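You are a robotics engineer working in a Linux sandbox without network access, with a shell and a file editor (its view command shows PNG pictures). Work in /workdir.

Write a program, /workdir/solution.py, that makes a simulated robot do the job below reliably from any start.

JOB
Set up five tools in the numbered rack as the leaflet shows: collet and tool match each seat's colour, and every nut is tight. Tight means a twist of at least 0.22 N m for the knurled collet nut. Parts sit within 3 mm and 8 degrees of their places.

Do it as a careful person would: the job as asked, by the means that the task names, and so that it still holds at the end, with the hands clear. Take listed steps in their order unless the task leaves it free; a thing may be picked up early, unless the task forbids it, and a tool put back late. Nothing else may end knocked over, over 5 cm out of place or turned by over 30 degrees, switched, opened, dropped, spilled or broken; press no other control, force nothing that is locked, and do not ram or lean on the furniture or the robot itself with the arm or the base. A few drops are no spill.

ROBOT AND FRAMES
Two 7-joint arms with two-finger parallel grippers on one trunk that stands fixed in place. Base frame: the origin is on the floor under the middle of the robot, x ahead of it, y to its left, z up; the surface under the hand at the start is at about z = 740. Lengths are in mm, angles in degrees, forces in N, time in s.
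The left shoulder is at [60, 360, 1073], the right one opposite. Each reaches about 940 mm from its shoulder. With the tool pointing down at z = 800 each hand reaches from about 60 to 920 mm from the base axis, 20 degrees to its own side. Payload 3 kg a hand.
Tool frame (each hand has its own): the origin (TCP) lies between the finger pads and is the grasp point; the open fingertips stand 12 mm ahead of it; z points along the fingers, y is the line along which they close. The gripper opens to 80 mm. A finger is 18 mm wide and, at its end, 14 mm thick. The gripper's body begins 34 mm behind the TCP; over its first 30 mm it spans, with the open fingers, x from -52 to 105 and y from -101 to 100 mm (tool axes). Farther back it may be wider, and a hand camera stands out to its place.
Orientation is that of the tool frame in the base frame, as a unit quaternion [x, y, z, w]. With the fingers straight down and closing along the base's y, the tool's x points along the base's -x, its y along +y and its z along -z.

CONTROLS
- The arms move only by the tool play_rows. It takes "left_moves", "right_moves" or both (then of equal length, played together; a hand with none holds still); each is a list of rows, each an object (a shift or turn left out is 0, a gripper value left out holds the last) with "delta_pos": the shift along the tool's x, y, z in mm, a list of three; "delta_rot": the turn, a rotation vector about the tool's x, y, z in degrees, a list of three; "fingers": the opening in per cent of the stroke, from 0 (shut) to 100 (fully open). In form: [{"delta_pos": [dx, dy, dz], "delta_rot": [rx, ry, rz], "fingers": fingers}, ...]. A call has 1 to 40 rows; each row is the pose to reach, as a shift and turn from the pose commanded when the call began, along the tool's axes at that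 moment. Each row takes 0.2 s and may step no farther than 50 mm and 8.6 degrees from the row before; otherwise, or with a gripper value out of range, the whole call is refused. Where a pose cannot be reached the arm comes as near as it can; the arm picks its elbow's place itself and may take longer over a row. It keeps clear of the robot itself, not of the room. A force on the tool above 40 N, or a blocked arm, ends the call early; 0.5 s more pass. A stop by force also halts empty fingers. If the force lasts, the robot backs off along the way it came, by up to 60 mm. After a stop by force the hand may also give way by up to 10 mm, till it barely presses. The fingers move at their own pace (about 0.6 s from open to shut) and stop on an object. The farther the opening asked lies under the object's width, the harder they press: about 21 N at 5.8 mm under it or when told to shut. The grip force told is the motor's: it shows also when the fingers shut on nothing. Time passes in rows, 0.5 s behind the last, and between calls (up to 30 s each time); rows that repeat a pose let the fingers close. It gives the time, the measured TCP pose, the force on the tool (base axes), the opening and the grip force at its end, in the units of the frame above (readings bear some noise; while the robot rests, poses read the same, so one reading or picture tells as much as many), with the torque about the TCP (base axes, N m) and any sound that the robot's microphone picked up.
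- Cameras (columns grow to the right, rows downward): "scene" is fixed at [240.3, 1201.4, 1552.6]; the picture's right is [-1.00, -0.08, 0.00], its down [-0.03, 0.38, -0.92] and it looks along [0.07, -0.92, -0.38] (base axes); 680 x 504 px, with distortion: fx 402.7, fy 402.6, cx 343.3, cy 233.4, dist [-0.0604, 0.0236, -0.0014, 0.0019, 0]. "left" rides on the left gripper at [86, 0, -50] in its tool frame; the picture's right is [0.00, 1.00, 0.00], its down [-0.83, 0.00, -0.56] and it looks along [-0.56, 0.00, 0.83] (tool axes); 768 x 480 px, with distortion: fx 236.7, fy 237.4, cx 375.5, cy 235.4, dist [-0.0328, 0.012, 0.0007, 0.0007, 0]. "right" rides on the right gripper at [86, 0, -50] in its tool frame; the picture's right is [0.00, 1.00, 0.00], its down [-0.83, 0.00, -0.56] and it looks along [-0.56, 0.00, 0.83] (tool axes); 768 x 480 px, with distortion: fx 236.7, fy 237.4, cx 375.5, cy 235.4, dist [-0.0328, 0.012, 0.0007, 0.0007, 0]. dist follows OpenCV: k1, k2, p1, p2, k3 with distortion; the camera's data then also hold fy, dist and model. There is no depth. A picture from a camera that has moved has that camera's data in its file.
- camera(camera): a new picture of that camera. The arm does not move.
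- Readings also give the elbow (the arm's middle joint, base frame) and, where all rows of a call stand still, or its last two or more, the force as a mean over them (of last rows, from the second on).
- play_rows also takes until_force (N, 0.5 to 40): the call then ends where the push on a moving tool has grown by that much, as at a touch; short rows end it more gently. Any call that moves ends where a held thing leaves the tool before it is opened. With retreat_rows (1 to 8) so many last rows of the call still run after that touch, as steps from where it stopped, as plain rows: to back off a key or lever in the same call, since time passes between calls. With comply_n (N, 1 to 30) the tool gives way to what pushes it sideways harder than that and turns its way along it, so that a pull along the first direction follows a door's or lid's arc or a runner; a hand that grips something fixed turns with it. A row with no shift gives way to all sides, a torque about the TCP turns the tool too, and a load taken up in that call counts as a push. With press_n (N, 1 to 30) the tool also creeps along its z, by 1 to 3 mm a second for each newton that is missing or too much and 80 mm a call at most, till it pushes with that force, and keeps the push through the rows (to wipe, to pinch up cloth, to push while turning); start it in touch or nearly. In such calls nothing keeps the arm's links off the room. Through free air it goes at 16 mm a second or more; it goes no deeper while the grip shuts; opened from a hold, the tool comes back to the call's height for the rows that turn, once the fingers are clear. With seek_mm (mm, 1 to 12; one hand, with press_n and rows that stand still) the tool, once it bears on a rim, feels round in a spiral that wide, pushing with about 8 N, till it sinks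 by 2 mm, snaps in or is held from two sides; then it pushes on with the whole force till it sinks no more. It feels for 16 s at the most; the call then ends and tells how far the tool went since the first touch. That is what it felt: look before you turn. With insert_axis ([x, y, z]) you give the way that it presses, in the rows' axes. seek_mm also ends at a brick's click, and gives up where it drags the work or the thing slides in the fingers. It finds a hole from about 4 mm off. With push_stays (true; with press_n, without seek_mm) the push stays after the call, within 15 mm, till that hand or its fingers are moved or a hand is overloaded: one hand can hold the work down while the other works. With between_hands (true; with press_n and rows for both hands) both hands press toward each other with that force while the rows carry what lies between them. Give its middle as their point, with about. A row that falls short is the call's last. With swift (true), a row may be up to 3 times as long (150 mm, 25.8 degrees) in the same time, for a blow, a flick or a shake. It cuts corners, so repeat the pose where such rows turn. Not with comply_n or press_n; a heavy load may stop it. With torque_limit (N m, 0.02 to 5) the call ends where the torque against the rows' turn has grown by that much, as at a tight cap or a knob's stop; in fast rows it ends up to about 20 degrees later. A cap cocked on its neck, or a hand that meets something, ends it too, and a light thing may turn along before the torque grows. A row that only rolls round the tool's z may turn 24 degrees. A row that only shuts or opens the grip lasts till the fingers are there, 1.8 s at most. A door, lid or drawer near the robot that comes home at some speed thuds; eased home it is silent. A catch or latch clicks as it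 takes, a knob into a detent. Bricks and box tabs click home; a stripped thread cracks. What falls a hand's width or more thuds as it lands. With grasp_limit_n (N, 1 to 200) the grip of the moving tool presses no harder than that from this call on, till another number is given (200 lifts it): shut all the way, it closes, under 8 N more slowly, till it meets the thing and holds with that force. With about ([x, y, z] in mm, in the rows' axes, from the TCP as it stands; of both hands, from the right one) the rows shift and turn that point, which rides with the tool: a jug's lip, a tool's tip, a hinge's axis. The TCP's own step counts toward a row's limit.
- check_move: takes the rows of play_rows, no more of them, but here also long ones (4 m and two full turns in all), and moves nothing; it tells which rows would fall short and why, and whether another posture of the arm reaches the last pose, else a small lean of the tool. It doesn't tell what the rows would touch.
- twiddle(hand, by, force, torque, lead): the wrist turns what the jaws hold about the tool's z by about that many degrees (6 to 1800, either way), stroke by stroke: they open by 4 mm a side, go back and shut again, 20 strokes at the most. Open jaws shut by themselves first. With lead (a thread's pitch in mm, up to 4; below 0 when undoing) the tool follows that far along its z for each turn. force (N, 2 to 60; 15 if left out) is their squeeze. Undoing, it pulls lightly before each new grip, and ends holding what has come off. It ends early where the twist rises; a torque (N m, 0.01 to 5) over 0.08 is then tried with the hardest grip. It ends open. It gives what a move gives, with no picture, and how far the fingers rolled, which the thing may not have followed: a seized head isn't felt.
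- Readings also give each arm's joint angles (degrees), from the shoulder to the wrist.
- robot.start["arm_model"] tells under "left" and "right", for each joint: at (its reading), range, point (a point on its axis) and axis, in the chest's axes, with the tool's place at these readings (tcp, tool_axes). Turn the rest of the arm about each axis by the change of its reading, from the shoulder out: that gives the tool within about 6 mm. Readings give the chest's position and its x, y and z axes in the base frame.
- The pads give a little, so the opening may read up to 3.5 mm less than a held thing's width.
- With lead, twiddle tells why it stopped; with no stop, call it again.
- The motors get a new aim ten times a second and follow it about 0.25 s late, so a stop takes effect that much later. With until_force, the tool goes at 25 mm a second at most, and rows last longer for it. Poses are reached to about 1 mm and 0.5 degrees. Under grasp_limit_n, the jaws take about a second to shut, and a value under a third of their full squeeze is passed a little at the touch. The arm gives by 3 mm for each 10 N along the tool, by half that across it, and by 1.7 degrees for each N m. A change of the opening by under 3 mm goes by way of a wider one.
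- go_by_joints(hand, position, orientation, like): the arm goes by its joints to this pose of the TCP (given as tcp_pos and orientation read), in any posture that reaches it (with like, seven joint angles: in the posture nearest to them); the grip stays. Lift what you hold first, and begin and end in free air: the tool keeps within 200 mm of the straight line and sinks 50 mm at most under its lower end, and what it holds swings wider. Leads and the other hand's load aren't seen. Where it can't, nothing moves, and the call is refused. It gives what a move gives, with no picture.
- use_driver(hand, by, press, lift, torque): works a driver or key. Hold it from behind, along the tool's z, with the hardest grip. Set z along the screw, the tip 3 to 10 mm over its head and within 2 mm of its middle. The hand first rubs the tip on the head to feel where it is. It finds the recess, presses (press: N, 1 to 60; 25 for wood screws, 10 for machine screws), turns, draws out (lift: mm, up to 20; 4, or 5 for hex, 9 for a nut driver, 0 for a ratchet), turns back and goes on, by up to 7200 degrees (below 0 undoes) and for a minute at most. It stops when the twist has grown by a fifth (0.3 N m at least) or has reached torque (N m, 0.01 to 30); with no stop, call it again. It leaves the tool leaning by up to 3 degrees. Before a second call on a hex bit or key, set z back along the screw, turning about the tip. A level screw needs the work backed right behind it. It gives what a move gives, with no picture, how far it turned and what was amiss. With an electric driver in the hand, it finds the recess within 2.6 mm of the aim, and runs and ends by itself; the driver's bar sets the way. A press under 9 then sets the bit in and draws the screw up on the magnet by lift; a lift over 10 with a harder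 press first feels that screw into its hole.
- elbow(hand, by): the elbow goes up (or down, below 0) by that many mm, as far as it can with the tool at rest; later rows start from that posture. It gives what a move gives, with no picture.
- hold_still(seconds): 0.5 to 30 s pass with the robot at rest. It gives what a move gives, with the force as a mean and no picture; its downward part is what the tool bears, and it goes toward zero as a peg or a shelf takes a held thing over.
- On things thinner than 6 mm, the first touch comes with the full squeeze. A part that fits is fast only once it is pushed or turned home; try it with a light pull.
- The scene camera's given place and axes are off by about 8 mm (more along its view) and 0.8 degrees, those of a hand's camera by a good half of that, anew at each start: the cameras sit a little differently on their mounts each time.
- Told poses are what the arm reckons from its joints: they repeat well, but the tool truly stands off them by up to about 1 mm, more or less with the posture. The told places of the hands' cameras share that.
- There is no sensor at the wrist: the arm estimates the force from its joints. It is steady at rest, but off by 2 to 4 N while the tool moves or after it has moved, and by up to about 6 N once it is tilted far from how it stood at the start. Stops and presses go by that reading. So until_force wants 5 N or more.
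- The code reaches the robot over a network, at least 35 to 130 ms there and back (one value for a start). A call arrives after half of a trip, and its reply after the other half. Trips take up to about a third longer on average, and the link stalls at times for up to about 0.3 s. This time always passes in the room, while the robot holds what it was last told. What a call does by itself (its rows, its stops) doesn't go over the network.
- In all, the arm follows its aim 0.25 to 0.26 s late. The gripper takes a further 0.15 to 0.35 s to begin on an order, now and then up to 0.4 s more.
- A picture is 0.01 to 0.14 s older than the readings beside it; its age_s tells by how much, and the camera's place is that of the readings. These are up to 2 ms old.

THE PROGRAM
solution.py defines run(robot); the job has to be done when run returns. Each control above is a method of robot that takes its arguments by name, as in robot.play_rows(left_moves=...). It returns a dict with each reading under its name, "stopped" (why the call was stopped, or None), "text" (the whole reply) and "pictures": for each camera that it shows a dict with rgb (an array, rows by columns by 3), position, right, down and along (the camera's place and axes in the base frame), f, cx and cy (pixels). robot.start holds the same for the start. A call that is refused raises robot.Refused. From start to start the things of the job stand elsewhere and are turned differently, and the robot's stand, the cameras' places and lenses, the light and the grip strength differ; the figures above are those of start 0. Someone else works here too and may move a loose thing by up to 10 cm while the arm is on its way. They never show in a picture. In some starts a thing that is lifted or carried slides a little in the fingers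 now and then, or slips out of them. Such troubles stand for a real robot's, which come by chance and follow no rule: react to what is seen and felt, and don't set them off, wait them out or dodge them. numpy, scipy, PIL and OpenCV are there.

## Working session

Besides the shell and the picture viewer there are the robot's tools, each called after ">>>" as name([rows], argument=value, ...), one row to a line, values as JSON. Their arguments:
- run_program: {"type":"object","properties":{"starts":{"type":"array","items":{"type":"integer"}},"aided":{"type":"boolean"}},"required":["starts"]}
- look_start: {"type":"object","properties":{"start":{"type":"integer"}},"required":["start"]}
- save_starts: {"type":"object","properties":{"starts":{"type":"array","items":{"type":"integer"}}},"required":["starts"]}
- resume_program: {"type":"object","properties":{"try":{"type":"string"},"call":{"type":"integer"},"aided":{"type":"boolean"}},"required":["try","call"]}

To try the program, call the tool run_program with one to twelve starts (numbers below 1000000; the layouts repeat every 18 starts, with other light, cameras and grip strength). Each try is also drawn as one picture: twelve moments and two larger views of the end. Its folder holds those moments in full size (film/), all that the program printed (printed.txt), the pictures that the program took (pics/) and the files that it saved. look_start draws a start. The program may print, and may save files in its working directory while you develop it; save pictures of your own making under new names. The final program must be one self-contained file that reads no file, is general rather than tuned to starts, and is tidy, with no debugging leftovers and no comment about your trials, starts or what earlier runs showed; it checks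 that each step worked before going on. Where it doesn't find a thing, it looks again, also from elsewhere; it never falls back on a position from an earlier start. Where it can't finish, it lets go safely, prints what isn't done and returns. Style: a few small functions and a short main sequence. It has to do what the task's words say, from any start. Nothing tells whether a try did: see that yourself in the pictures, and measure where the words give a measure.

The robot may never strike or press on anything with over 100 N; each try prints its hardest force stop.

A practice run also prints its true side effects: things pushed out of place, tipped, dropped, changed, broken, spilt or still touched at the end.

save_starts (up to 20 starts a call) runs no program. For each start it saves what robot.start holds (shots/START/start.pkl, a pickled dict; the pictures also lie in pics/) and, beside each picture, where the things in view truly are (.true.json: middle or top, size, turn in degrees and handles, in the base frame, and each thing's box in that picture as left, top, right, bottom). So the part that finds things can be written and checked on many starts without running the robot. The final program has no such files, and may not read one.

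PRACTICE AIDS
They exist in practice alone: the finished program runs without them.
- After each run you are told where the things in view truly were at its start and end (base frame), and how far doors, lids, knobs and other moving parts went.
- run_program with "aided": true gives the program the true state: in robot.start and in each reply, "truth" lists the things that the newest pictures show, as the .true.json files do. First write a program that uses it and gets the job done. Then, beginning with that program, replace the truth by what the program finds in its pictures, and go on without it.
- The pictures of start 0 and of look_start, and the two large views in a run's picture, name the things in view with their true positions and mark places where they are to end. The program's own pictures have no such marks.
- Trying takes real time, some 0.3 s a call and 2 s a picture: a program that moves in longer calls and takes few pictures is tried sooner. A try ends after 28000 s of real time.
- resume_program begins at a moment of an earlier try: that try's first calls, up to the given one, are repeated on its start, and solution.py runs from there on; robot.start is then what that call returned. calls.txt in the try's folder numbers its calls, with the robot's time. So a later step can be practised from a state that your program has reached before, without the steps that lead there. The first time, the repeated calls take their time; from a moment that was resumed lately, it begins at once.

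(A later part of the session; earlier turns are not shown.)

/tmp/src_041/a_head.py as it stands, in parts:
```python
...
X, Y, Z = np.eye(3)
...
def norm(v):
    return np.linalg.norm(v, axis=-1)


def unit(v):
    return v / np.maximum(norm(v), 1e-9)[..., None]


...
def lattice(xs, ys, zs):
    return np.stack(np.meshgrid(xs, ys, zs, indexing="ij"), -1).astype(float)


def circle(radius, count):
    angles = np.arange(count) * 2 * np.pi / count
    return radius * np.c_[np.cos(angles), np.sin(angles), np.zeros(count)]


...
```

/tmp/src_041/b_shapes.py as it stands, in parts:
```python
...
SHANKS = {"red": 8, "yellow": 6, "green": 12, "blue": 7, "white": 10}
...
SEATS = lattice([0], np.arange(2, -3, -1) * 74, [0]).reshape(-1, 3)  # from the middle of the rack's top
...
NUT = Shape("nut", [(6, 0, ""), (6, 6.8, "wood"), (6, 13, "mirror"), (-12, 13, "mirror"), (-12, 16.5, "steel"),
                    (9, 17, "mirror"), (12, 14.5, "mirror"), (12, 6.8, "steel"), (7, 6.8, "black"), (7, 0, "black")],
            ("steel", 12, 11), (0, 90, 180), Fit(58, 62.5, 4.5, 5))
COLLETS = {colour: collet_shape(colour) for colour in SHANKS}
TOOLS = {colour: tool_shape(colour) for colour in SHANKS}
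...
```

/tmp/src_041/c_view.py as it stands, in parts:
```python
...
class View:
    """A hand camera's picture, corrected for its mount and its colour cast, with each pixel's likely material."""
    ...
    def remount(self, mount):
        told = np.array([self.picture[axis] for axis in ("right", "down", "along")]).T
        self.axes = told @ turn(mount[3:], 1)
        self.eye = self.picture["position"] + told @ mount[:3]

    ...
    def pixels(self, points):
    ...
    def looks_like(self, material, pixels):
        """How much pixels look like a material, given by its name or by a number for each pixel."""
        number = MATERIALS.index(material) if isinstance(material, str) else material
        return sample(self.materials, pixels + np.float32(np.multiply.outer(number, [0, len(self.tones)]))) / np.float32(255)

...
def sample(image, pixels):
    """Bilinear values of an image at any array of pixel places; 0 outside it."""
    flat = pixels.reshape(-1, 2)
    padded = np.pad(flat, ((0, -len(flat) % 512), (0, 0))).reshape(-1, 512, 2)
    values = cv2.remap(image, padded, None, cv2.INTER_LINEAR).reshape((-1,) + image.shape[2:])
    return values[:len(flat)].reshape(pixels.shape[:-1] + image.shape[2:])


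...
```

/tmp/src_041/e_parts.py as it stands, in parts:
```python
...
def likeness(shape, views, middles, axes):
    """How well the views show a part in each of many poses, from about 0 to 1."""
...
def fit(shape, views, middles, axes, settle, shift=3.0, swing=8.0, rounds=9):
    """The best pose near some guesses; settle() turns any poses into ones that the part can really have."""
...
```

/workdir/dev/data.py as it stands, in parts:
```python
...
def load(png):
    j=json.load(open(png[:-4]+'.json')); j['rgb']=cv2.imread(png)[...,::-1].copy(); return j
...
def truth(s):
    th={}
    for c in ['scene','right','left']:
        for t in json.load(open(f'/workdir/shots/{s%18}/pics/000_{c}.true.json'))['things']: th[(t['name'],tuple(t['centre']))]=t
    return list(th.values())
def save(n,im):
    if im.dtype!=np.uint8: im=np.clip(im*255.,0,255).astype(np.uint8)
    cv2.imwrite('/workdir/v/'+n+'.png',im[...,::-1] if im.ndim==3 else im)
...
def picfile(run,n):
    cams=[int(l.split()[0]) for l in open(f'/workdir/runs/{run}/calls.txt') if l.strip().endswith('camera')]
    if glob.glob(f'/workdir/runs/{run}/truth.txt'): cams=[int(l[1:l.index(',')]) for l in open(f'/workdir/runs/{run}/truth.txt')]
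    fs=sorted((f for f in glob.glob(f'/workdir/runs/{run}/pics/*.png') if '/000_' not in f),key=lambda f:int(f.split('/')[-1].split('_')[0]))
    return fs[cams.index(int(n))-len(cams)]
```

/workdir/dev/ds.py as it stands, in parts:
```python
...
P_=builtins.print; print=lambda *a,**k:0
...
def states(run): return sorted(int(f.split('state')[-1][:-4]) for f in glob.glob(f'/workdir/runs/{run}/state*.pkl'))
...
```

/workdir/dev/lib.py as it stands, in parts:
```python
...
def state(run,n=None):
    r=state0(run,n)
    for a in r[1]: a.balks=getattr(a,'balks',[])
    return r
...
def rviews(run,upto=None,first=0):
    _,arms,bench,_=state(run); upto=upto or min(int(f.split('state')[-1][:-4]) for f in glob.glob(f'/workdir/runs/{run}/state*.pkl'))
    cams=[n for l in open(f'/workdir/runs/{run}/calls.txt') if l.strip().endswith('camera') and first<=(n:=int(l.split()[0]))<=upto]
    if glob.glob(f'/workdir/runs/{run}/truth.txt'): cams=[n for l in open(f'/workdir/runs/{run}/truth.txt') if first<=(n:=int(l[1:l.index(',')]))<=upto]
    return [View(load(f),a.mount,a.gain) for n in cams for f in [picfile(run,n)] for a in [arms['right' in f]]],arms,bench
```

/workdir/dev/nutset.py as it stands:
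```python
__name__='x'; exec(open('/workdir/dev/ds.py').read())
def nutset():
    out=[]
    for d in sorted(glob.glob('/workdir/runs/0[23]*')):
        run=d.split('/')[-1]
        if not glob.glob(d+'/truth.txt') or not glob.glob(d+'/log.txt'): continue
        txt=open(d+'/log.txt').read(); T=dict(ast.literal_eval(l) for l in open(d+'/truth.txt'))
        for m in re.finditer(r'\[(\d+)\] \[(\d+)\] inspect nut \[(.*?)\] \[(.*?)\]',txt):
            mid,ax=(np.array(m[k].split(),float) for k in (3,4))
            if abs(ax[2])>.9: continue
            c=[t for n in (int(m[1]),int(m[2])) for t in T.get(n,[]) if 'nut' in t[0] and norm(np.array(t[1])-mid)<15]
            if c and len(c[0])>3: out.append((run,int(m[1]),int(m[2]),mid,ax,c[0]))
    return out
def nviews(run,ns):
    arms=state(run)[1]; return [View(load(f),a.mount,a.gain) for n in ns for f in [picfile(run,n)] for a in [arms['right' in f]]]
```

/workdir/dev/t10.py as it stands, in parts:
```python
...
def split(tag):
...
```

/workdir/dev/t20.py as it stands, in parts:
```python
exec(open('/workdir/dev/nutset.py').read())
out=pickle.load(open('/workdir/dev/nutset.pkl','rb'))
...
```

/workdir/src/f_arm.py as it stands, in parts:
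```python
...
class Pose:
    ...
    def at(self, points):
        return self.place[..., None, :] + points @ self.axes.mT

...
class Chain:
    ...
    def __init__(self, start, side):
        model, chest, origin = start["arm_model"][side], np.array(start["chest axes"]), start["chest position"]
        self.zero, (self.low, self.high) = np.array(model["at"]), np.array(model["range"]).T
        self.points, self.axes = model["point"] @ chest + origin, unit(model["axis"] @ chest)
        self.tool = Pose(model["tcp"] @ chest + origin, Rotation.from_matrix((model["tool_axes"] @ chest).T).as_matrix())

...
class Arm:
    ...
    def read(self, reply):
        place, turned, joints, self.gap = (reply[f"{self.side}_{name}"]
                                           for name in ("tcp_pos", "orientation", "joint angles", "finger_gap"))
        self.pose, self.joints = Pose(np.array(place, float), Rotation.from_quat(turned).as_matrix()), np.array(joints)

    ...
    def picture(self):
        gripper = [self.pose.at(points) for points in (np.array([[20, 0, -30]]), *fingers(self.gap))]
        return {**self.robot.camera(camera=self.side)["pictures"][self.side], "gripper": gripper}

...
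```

View /workdir/v/a.png

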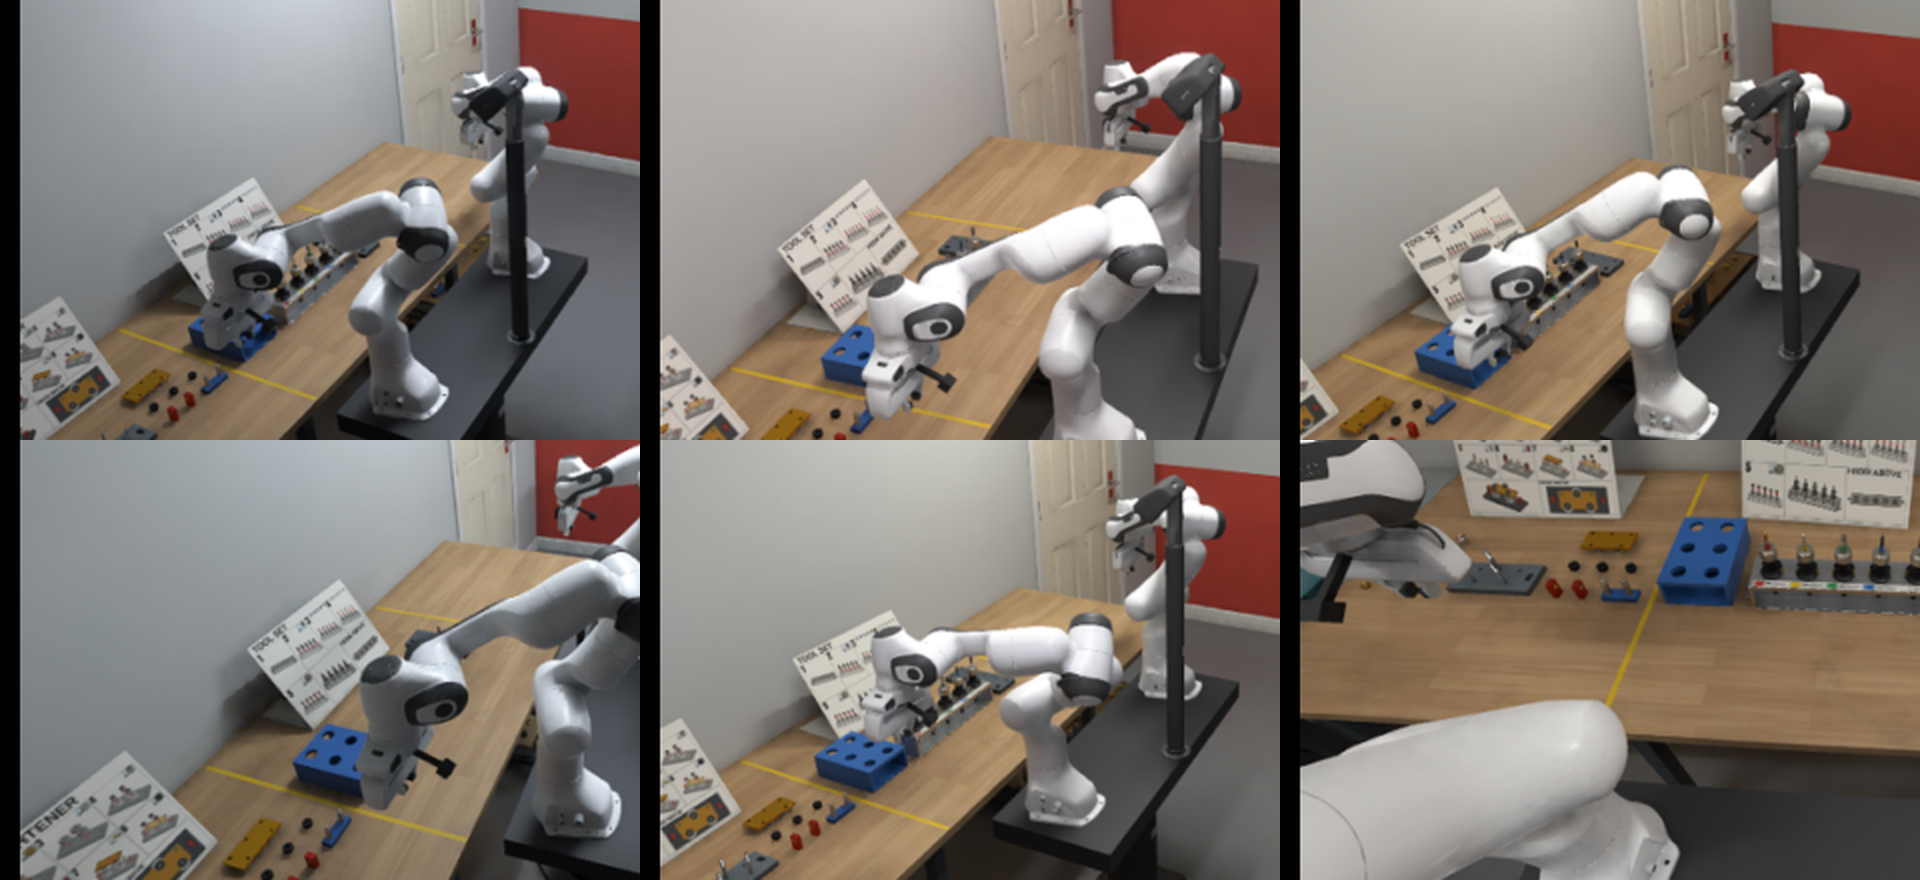

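```bash
cd /workdir; cat > ver.py <<'E'
exec(open('/workdir/dev/nutset.py').read())
from PIL import Image
rows=[]
for arg in sys.argv[1:]:
    run,x,y=arg.split(','); mid=np.array([float(x),float(y),880]); best=None
    pts=mid+lattice([-30,30],[-175,175],[-60,45]).reshape(-1,3)
    for f in sorted(glob.glob(f'/workdir/runs/{run}/pics/*[tT].png'),key=lambda f:-int(f.split('/')[-1].split('_')[0])):
        v=View.__new__(View); v.picture=load(f); v.remount(np.zeros(6)); px=v.pixels(mid+SEATS)
        if (px>5).all() and (px<[763,430]).all(): break
    px=v.pixels(pts); lo,hi=px.min(0),px.max(0); c=(lo+hi)/2; k=min(620/(hi-lo)[0],400/(hi-lo)[1])
    im=cv2.warpAffine(v.picture['rgb'],np.array([[k,0,320-k*c[0]],[0,k,200-k*c[1]]]),(640,400),flags=cv2.INTER_CUBIC); cv2.putText(im,run+' '+f.split('/')[-1],(4,18),0,.6,(255,0,255),2)
    fs=sorted(glob.glob(f'/workdir/runs/{run}/film/*'))
    rows.append(np.hstack([im]+[np.array(Image.open(g).convert('RGB').crop((90,185,250,285)).resize((640,400),Image.LANCZOS)) for g in fs[-2:]]))
save('a',np.vstack(rows))
E
python ver.py 041_start113,630,-50 041_start115,580,100 041_start116,580,150
```

```text
(no output)
```

View /workdir/v/a.png

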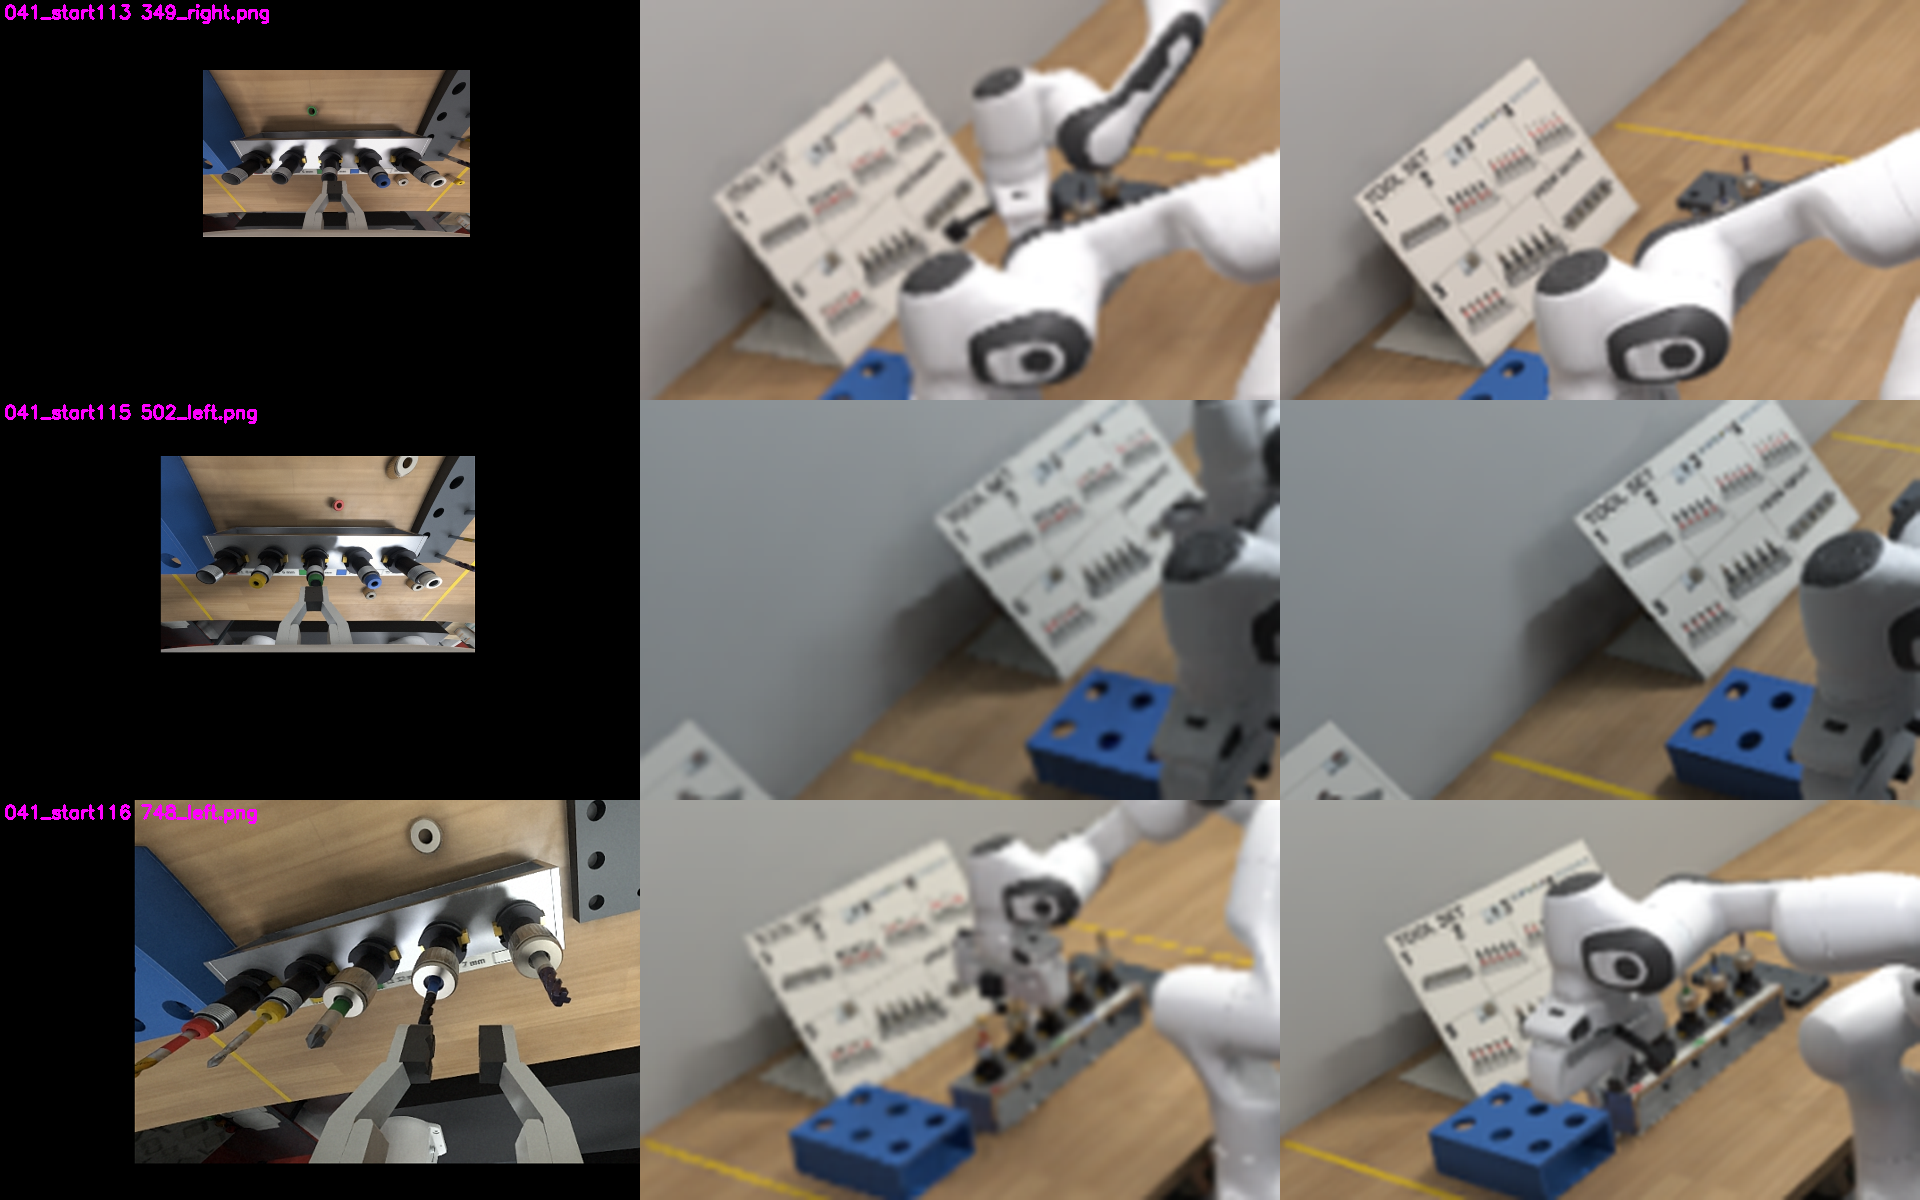

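```bash
cd /workdir; for r in runs/040_* runs/038_*; do grep -h "^take\|^insert" $r/log.txt | sed 's/.* q //' | tr -d '[]' | awk '{printf "%d ", $3/10} END {print ""}' | cut -c1-200; done; cat > /tmp/a.py <<'E'
exec(open('/workdir/dev/nutset.py').read())
run='040_start109'
_,arms,bench,_=state(run,906); views=rviews(run,1700,906)[0]; P_(len(views))
seats=bench.rack.at(SEATS)
sel=[v for v in views if 960<v.eye[2]<1100 and 380<v.eye[0]<500 and abs(v.eye[1]+50)<260]
for v in sel[:14]:
    def sc(sh,seat):
        m=seat+sh.fit.home*Z
        return likeness(sh,[v],m[None],Z[None])[0] if sample(v.clear,v.pixels(m+circle(20,4))).min()>.9 else np.nan
    P_(v.eye.round(),'nut',np.array([sc(NUT,s) for s in seats]),'tool',np.array([sc(TOOLS[c],s) for c,s in zip(SHANKS,seats)]),'band',np.array([v.looks_like(c,v.pixels(s+lattice([-2,0,2],[-2,0,2],[74,76,78]).reshape(-1,3)+3*unit((v.eye-s)*[1,1,0]))).mean() for c,s in zip(SHANKS,seats)]))
E
python /tmp/a.py
```

```text
-6 0 -1 0 0 1 0 0 1 1 2 1 2 2 1 2 1 2 1 0 4 5 4 3 5 2 2 0 0 0 0 1 0 0 0 0 0 0 0 -1 4 1 2 3 4 
-1 0 0 3 0 0 2 0 1 0 1 -1 0 0 0 0 0 0 1 0 1 0 1 0 1 0 0 0 0 0 1 0 1 0 0 -1 0 0 1 -1 4 3 3 
-2 0 3 -1 -1 -3 -2 1 1 0 1 0 0 0 0 0 0 0 0 0 0 0 0 0 0 0 0 1 1 1 1 -2 0 0 0 -2 -3 0 0 -1 -1 2 2 -1 -1 1 1 1 1 0 -1 2 3 0 1 3 3 0 1 0 0 0 2 3 
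0 1 1 0 2 0 4 0 0 0 2 0 -2 0 2 -3 -3 0 0 1 0 -1 -1 0 0 -2 -2 -2 -2 -2 -2 -2 -1 -1 0 -1 -1 2 0 2 2 -1 0 0 0 0 
-3 -1 0 1 -2 2 -1 -2 -2 1 0 1 0 1 0 2 3 2 3 0 1 0 1 0 1 0 0 0 0 0 1 0 1 0 1 2 4 3 3 1 2 2 3 
-3 -2 -2 -3 -3 -12 -2 -5 0 -2 0 1 -1 -2 1 3 0 0 1 1 0 1 2 3 0 0 0 0 -4 -5 -4 -5 -3 -4 -3 -4 -3 -3 -2 -2 0 0 -7 -4 -5 -6 -4 -4 
-3 0 0 1 1 4 0 1 2 1 1 1 0 2 0 0 0 0 0 2 1 0 1 -2 0 0 0 0 0 -2 -2 0 0 -1 -1 -1 0 -1 -1 0 0 0 0 0 0 0 0 0 0 -1 0 0 2 2 2 0 0 0 1 0 1 0 1 1 0 2 
-1 0 -4 -4 -3 0 -3 0 0 2 0 -2 -1 -5 -2 -1 0 1 1 1 0 0 0 0 -1 -1 -1 0 0 0 -1 1 2 2 0 2 1 3 3 0 1 3 5 2 0 0 0 0 2 2 3 4 1 2 1 0 0 -1 0 0 4 
-3 -3 0 -6 -4 -2 -6 -1 -4 -1 -2 -2 -4 -11 -1 0 0 0 1 0 0 0 0 0 0 0 0 -3 0 0 -4 -5 0 0 0 1 1 1 1 1 1 1 1 1 1 1 2 2 2 2 2 2 2 2 2 2 2 2 2 2 2 2 2 2 2 2 2 2 2 2 2 2 2 2 2 2 2 2 2 2 2 0 0 0 2 0 0 0 0 0 0 
-5 1 3 2 2 1 1 0 1 0 0 1 -1 1 0 0 3 2 3 2 1 1 1 1 0 0 0 0 0 0 0 0 0 0 0 -3 -4 -3 0 3 0 0 1 0 2 0 0 -1 0 0 2 -1 1 2 0 0 0 0 -1 1 1 2 0 0 0 0 0 0 2 3 0 0 0 
-6 0 -1 0 0 1 0 0 0 0 1 1 1 1 1 4 1 2 0 0 3 2 2 2 0 -1 -1 -3 -4 0 0 0 -1 -3 -2 -3 -1 0 1 2 0 2 0 1 0 0 4 1 2 
-2 0 0 0 1 1 4 0 3 1 1 0 1 1 3 -1 2 2 0 0 0 0 0 0 0 0 0 0 0 0 0 0 0 0 0 0 0 -1 0 0 1 -2 -1 0 0 0 0 1 1 2 1 1 
384
[ 460.  202. 1017.] nut [nan nan nan nan nan] tool [nan nan nan nan nan] band [0.   0.49 0.   0.   0.  ]
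[ 452.  -94. 1017.] nut [ nan  nan 0.53 0.66  nan] tool [ nan  nan  nan 0.68  nan] band [0.95 0.   0.8  0.93 0.  ]
[ 472.  169. 1025.] nut [nan nan nan nan nan] tool [nan nan nan nan nan] band [0.93 0.18 0.93 0.   0.  ]
[ 465. -128. 1023.] nut [ nan  nan  nan 0.72 0.51] tool [ nan  nan  nan 0.68  nan] band [0.99 0.8  0.85 0.93 0.4 ]
[ 445.  100. 1005.] nut [0.28  nan  nan  nan  nan] tool [0.57  nan  nan  nan  nan] band [0.92 0.72 0.09 0.   0.  ]
[ 439. -197. 1003.] nut [ nan  nan  nan  nan 0.55] tool [ nan  nan  nan  nan 0.65] band [0.   0.44 0.02 0.97 0.79]
[ 406.  155. 1004.] nut [nan nan nan nan nan] tool [nan nan nan nan nan] band [0.96 0.   0.   0.   0.  ]
[ 401. -142. 1006.] nut [ nan  nan  nan 0.65  nan] tool [ nan  nan  nan 0.73  nan] band [0.   0.   0.99 0.97 0.  ]
[ 421.  173. 1035.] nut [nan nan nan nan nan] tool [nan nan nan nan nan] band [0.94 0.   0.96 0.   0.  ]
[ 416. -123. 1031.] nut [ nan  nan  nan 0.63 0.54] tool [ nan  nan  nan 0.67 0.55] band [0.99 0.   0.92 0.96 0.42]
[ 412.  113. 1000.] nut [0.34  nan  nan  nan  nan] tool [nan nan nan nan nan] band [0.96 0.74 0.   0.   0.  ]
[ 403. -181.  997.] nut [ nan  nan  nan  nan 0.51] tool [nan nan nan nan nan] band [0.   0.12 0.   0.99 0.23]
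[ 451.  196. 1025.] nut [nan nan nan nan nan] tool [nan nan nan nan nan] band [0.92 0.44 0.71 0.   0.  ]
```

```bash
cd /workdir; cat > /tmp/a.py <<'E'
exec(open('/workdir/dev/nutset.py').read())
import collections
R=collections.defaultdict(list)
for run in [f'040_start{s}' for s in (106,107,108,110,111)]+[f'038_start{s}' for s in (85,86,87)]:
    ns=states(run); cams=[int(l[1:l.index(',')]) for l in open(f'/workdir/runs/{run}/truth.txt')]; arms=state(run)[1]
    for a,b in zip(ns,ns[1:]+[9999]):
        kind,_,bench,colour=state(run,a)
        if kind=='fit_holder': continue
        k=0
        for n in cams:
            if not a<n<b or k>3: continue
            f=picfile(run,n); import json; pos=np.array(json.load(open(f[:-4]+'.json'))['position']); d=pos-bench.rack.top
            if not(-150<d[0]<-50 and 180<d[2]<260 and abs(d[1])<200): continue
            arm=arms['right' in f]; v=View(load(f),arm.mount,arm.gain); k+=1
            for c,s in zip(SHANKS,bench.rack.at(SEATS)):
                sh={'fit_nut':NUT,'fit_collet':COLLETS[c],'fit_tool':TOOLS[c]}[kind]; m=s+sh.fit.home*Z
                if abs(pos[1]-s[1])<110 and sample(v.clear,v.pixels(m+circle(12,4))).min()>.9 and not (run[2]=='8' and sh is NUT):
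                    R[sh.name,any(p.shape is sh and norm(p.middle-m)<5 for p in bench.seated)].append(likeness(sh,[v],m[None],Z[None])[0])
for k in sorted(R): P_(k,len(R[k]),np.percentile(R[k],[0,50,100]))
E
python /tmp/a.py
```

```text
('blue collet', False) 2 [0.16 0.18 0.2 ]
('blue collet', True) 3 [0.82 0.82 0.83]
('blue tool', True) 2 [0.51 0.6  0.7 ]
('green collet', True) 1 [0.86 0.86 0.86]
('red tool', False) 1 [0.39 0.39 0.39]
('white collet', True) 4 [0.68 0.79 0.79]
('white tool', True) 3 [0.47 0.47 0.58]
('yellow tool', True) 1 [0.59 0.59 0.59]
```

```bash
cd /workdir; ls; ls src; wc -l src/*; cat build.sh; cat src/i_job.py
```

```text
build.sh
crop.py
dev
drops.sh
drp.py
ed.py
ep.py
ins.py
lg.sh
mont.py
pics
pm.py
runs
seg.sh
shots
sm.sh
solution.py
sq.py
src
start0
tab.py
v
ver.py
a_head.py
b_shapes.py
c_view.py
d_fixtures.py
e_parts.py
f_arm.py
g_plan.py
h_look.py
i_job.py
   60 src/a_head.py
  145 src/b_shapes.py
   97 src/c_view.py
  262 src/d_fixtures.py
  156 src/e_parts.py
  286 src/f_arm.py
  240 src/g_plan.py
  160 src/h_look.py
  317 src/i_job.py
 1723 total
#!/bin/bash
# build.sh final | build.sh dev [try call nsteps [experiment.py]]
cd /workdir
if [ "$1" = final ]; then cat src/*.py | grep -v '# DEV' > solution.py
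else { cat src/*.py dev/wrap.py; if [ -n "$2" ]; then echo "RESUME = ('$2', $3, $4)"; [ -n "$5" ] && cat $5; else echo "RESUME = None"; fi; } > solution.py; fi
python -c "exec(open('solution.py').read())" && wc -l solution.py


# ---------------------------------------------------------------- handling the parts

TIGHT = 0.22  # N m
THREAD = 1080  # how far a nut turns till it is home
TIP = FINGER[:, 2].max()


def reach_for(plan, taken):
    """Bring the open fingers round a part. Those that close along a part that lies aslant first tip it level."""
    arm, part, pose, gap = plan.arm, plan.part, plan.pose, plan.grip.width + plan.grip.play
    tipping = (part.axis[2] - taken.axis[2]) * (pose.place[2] - TABLE) * (0.1 * Z - taken.axis) * (part.shape is HOLDER)
    entry = pose + arm.bench.way_out(pose.at(np.vstack(fingers(gap)))) + tipping
    arm.go(entry + 40 * upward(pose), gap)
    arm.move(entry + max(arm.aim.place[2] - pose.place[2] - 25, 30) * upward(pose), 12)
    met = arm.feel(entry, 5, 8)
    if norm(arm.pose.place - entry.place) < 4 and norm(entry.place - pose.place) > 1:
        met = arm.feel(pose, 3, 15)
    if met and norm(arm.pose.place - pose.place) > 4:
        arm.follow(arm.pose + 2 * Z, 2)
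        let_go(arm)  # of whatever may have got wedged between the fingers
        raise Failed(f"the hand met something on its way to the {part.shape.name}")
    if plan.grip.level and part.shape.radii.max() < 7:  # a thin part is taken right off what it lies on
        arm.feel(pose + -5 * Z, 0.6, 6)
        arm.move(arm.pose + 0.8 * Z, 2)


def take(plan):
    """Grip a part and lift it clear."""
    arm, part, pose, grip = plan.arm, plan.part, plan.pose, plan.grip
    taken = levelled(part) if grip.level and grip.held.axis[1] else part
    reach_for(plan, taken)
    if arm.set_gap(0):
        arm.move(arm.pose + Z, 2)
        arm.set_gap(0)
    print(f"take {part.shape.name} {arm.side} width {grip.width:.0f}+{grip.play:.0f} gap {arm.gap} lean {LEAN(grip.held):.0f} skew {grip.held.axis[1]:.2f} cost {plan.cost:.1f} off {(arm.pose.place - pose.place) @ pose.axes} z {pose.axes[:, 2]} q {arm.joints}")  # DEV
    if not 0.85 * grip.width - 1.1 < arm.gap < 1.09 * grip.width + max(grip.play - Grip.play, 0):
        let_go(arm, grip.width)
        arm.bench.doubt(part)
        raise Failed(f"the fingers did not get hold of the {part.shape.name}")
    arm.bench.loose.remove(part)
    arm.held = (pose + pose.axes @ ((arm.pose.place - pose.place) @ pose.axes * [1, 0, 1])).inside(taken)
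    if part.shape is not HOLDER or part.axis[2] < 0.5:
        arm.back_out()
    arm.feel(arm.aim + 18 * Z, 5, 20)
    if grip.width == NOSE_WIDTH:
        rear_up(arm)
    else:
        arm.move(arm.raised(arm.aim, 40), 15)


def rear_up(arm):
    """Lift a holder by its nose, swinging it about its far end till the hand stands as straight above it as it can."""
    start, end = arm.aim, arm.aim.outside(arm.held).at(-HOLDER.half)
    pitch = np.degrees(np.arcsin(start.axes[2, 0]))
    swings = turn(start.axes[:, 1], np.linspace(0, -max(pitch, 0), 6)[1:])
    arc = joined(*(arm.raised(Pose(end + swing @ (start.place - end), swing @ start.axes), 0) for swing in swings))
    arc = joined(start, arc[arm.chain.solve(arc)[1] < np.inf])
    arm.move(joined(arc, arm.raised(arc[-1], 70)), 15)


def withdraw(arm):
    arm.back_out()
    arm.move(arm.raised(arm.aim + 25 * upward(arm.aim), 20), 12)


def let_go(arm, width=0):
    arm.held = None
    arm.set_gap(max(arm.gap, width) + Grip.play)
    withdraw(arm)


def placing(arm, choices, drops):
    """The best pose of the hand for putting what it holds at a goal: with the least drop, and from the first choice of goals."""
    for drop, goals in itertools.product(drops, choices):
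        cost, pose = best_poses([arm], [Grip(arm.held, arm.gap)], [goal.above(2 + drop) for goal in goals])[0]
        if cost < np.inf:
            return pose + -2 * Z
    raise Failed(f"the {arm.held.shape.name} can't be put there as it lies in the fingers")


def put_down(arm, *choices):
    pose = placing(arm, choices, (0, 3, 7, 12, 20))
    arm.go(pose + 20 * Z)
    arm.feel(pose + 12 * Z, 5, 10)
    arm.feel(pose + Z, 2)
    part = pose.outside(arm.held)
    arm.bench.note(part)
    let_go(arm)
    if part.shape is not HOLDER:
        arm.bench.lose(part)


def dislodge(arms, bench, part):
    """Push a part that the fingers can't get round to where there is more room."""
    arm = nearest(arms, part.middle)
    part = inspect(arm, part, arm.pose)
    push = min((push for push in pushes(arms, part) if push.cost < np.inf), key=lambda push: push.cost, default=None)
    print(f"dislodge {part.shape.name} credit {bench.credit(part):.2f}", *([push.cost, push.arm.side, push.gap, push.pose.place, push.pose.axes[:, 1], push.pose.axes[:, 2], push.shift] if push else []))  # DEV
    if not push or part.score < LIKELY - 0.05:
        bench.doubt(part)
        raise Failed(f"the fingers can't get at the {part.shape.name}")
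    arm, entry = push.arm, push.pose + bench.way_out(push.pose.at(np.vstack(fingers(push.gap))))
    arm.go(entry + 40 * Z, push.gap + 1)
    arm.feel(joined(entry + 40 * Z, entry, push.pose), 4, 8)
    arm.feel(arm.aim + push.shift, 4, 15)
    bench.fumbles.append(push.pose)
    bench.lose(part)
    bench.last_seen = part.middle + push.shift
    withdraw(arm)


def fetch(arms, bench, goal):
    """Pick up a part for a goal, by way of a better spot if need be. Tells which arm holds it."""
    shape = goal.shape
    for _ in range(7):
        parts = bench.spare(shape)
        if not parts or (bench.misses(shape) and bench.last_seen is not None):
            hunt(arms, bench, shape)
            continue
        parts = [part for part in parts if bench.credit(part) > max(map(bench.credit, parts)) - 0.15]
        plan = best_route(arms, parts, goal)
        if plan.cost == np.inf:
            dislodge(arms, bench, max(parts, key=bench.credit))
            continue
        plan = best_plan([plan.arm], [inspect(plan.arm, plan.part, plan.pose)], plan.ways, plan.goals)
        if plan.cost < np.inf:
            bench.fumbles.append(plan.pose)
            take(plan)
            bench.fumbles.pop()
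            if goal in plan.goals:
                return plan.arm
            put_down(plan.arm, plan.goals)
    raise Failed(f"no {shape.name} could be picked up")


def insert(arm, part):
    """Lower the part in the hand to where it slides or is turned into its place, feeling round if it meets a rim."""
    fit, heavy = part.shape.fit, part.shape is HOLDER
    if heavy:
        check_hold(arm)
    for reach in (1, 2, 3):
        for _ in range(3):
            pose = placing(arm, [[part.above(max(fit.rest, 2.5))]], (0, 4, 8))
            depth = fit.rim - (pose.outside(arm.held).middle - part.middle)[2]
            arm.go(pose + (depth + fit.hover + 6) * Z)
            if not (heavy and check_hold(arm)):
                break
        nudges = lattice(range(-reach, reach + 1), np.arange(1 - reach, reach) * 0.9, [0]).reshape(-1, 3)
        for nudge in sorted(nudges, key=norm)[:9 * reach] @ upright(pose).T * (5 if heavy else 1.3):
            arm.move(pose + nudge + (depth + fit.hover) * Z, 10)
            arm.feel(pose + nudge, 4 if depth > 40 else 2.5, 9 if heavy else 6)
            print(f"insert {part.shape.name} nudge {nudge} off {arm.pose.place - pose.place} gap {arm.gap} q {arm.joints}")  # DEV
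            if arm.pose.place[2] - pose.place[2] < fit.slack:
                arm.bench.seated.append(part)
                return let_go(arm)
            arm.move(pose + nudge + (depth + fit.hover + 2) * Z, 10)
    raise Failed(f"the {part.shape.name} does not go in")


def upright(pose):
    """The axes of a hand once it is stood with its fingers straight down."""
    return frames(-Z, np.cross(Z, pose.axes[:, 1])).T


def feel_top(arm, part, yaw=None):
    """How far above a seated part's top the fingertips come to rest when they feel for it."""
    pose = Pose(part.at(part.shape.half + TIP), upright(arm.aim) if yaw is None else down(yaw))
    arm.go(pose + (22 if yaw is None else 50) * Z, gap=20 if part.shape is NUT else 1)
    arm.feel(pose + -5 * Z, 1.5, 7)
    height = arm.pose.place[2] - pose.place[2]
    print(f"top {arm.pose.place - pose.place}")  # DEV
    arm.move(pose + (height + 20) * Z, 12)
    return height


def stands_proud(arm, part):
    return feel_top(arm, part) > 2.3


def settle(arms, bench, part):
    """Feel whether a part is at its seat, easing it down if it hangs above it."""
    arm, expected = nearest(arms, part.middle), part in bench.seated
    if not expected:
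        bench.seated.append(part)
    for yaw in (0, 90, 45, -45, 0):
        height = feel_top(arm, part, yaw * -arm.sign)
        if height < -2.7:
            break
        if height < part.shape.fit.rest + 2.5:
            return True
        arm.set_gap(60)
        arm.feel(arm.aim + -38 * Z, 4)
        arm.set_gap(0)
        print(f"ease {arm.gap}")  # DEV
        let_go(arm, 2 * part.shape.radii.max())
    (bench.lose if expected else bench.seated.remove)(part)
    return False


def turn_onto_keys(arms, bench, holder):
    """Turn a holder that stands on its seat's keys till its slots take them."""
    standing = holder.above(HOLDER.fit.rest)
    arm, pose = nearest(arms, holder.at(52)), Pose(standing.at(52), down(bench.rack.yaw))
    for nudge in np.vstack([np.zeros((2, 3)), circle(1.0, 4)]):
        middle, yaw = find_slots(arm.look_at(standing.at(HOLDER.half), pose, 115, (0,))[0], standing)
        twist = (yaw - bench.rack.yaw + 120) % 180 - 120
        start, end = pose + (middle - standing.middle), Pose(pose.place + nudge, turn(Z, -twist) @ pose.axes)
        arm.go(start + 30 * Z, gap=68)
        arm.feel(start, 5, 8)
        arm.set_gap(0)
        if not 20 < arm.gap < 30:
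            let_go(arm, NOSE_WIDTH)
            bench.lose(holder)
            raise Failed("the holder is not in its seat")
        arm.follow(joined(start + 4 * Z, end + 4 * Z), 12)
        arm.feel(end + -(HOLDER.fit.rest + 1) * Z, 2, 9)
        print(f"turned gap {arm.gap} off {arm.pose.place - end.place}")  # DEV
        let_go(arm)
        if not stands_proud(arm, holder):
            return
    raise Failed("the holder does not drop onto the keys")


def stroke(arm, nut, place, degrees, step, **limits):
    """Wind the wrist back, grip a nut and turn. Tells how far the hand went and whether a torque limit stopped it."""
    arm.set_gap(46)
    arm.roll(-140 - arm.wrist_roll(), 23)
    arm.move(Pose(place, frames(-Z, arm.aim.axes[:, 0]).T), 10)
    arm.set_gap(0)
    if not 29 < arm.gap < 37:
        arm.bench.lose(nut)
        raise Failed("the nut is not on its holder")
    start = arm.pose
    stop = arm.roll(degrees, step, **limits)
    turned = (rotvec(start.axes.T @ arm.pose.axes)[2] + 30) % 360 - 30
    print(f"stroke gap {arm.gap} turned {turned:.0f}{'T' * ('torque' in stop)}/{step} off {arm.pose.place - place} {'' if 'torque' in stop else stop}")  # DEV
    return turned, "torque" in stop


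def tighten(arms, nut):
    """Run a nut down its thread, turn it as hard as the fingers can, then try it with more than the twist asked for."""
    arm, pose = nearest(arms, nut.middle), Pose(nut.at(NUT.half + 6.5), down(60))
    arm.go(pose + 50 * Z, gap=46)
    arm.move(pose + 22 * Z, 12)
    arm.feel(pose, 4)
    total, tight = 0, False
    try:
        while total < THREAD:
            total += max(stroke(arm, nut, pose.place, 280, 12, torque_limit=TIGHT + 0.06)[0], 40)
        for _ in range(5):
            for _ in range(2):
                stroke(arm, nut, pose.place, 280, 23)
            if tight := all(stroke(arm, nut, pose.place, 76, 3, torque_limit=TIGHT + 0.02)[1] for _ in range(2)):
                break
    finally:
        let_go(arm, 35)
    if stands_proud(arm, nut):
        raise Failed("the nut does not come home")
    if not tight:
        print("A nut is as tight as the fingers can turn it, but the twist could not be confirmed.")


# ---------------------------------------------------------------- the steps of the leaflet

def fit_part(arms, bench, part, unsure):
    """Bring a part to its seat and turn it home. Where one may be there already, the seat is felt first."""
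    fallen_in = bench.last_seen is not None and norm((bench.last_seen - part.middle)[:2]) < 45
    if not ((unsure or fallen_in or part in bench.seated) and settle(arms, bench, part)):
        insert(fetch(arms, bench, part.above(part.shape.fit.rest or 10)), part)
        if not part.shape.fit.rest and not settle(arms, bench, part):
            raise Failed(f"the {part.shape.name} is not in its place")
    if part.shape is HOLDER:
        turn_onto_keys(arms, bench, part)
    if part.shape is NUT:
        tighten(arms, part)


def empty_hands(arms, bench):
    """Put down on a free spot whatever a hand still holds."""
    for arm in 2 * arms:
        if arm.held:
            tilts = (0, 90, 60, 30) if arm.held.shape.half < 20 else (90, 60, 30)
            with contextlib.suppress(Failed):
                put_down(arm, *(free_places(bench, arm.held.shape, tilt) for tilt in tilts))


def persist(arms, bench, shape, seat, colour):
    """Try to fit a part till it has worked, or till there is no more hope."""
    part, bench.sweeps = Part(shape, seat + shape.fit.home * Z, Z), 0
    for tries in itertools.count(1):
        try:
            CHECKPOINT(shape, arms, bench, seat, colour)  # DEV
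            return fit_part(arms, bench, part, unsure=tries % 3 == 0)
        except Failed as failure:
            print(f"{colour} seat: {failure}")
            empty_hands(arms, bench)
            if tries == 20 or bench.sweeps > 8:
                raise


def run(robot):
    bench = Bench()
    arms = left, right = Arm(robot, "left", bench), Arm(robot, "right", bench)
    left.other, right.other = right, left
    try:
        colours = survey(arms, bench)
        for shapes in (dict.fromkeys(colours, HOLDER), COLLETS, TOOLS, dict.fromkeys(colours, NUT)):
            for seat, colour in reversed(list(zip(bench.rack.at(SEATS), colours))):
                persist(arms, bench, shapes[colour], seat, colour)
        print("All five tools are set up.")
    except Failed as failure:
        print(f"Not done: {failure}. Still to fit:", ", ".join(f"{bench.lacks(s)} x {s.name}" for s in SHAPES if bench.lacks(s)))
    for arm in arms:
        with contextlib.suppress(Failed):
            arm.park()
```

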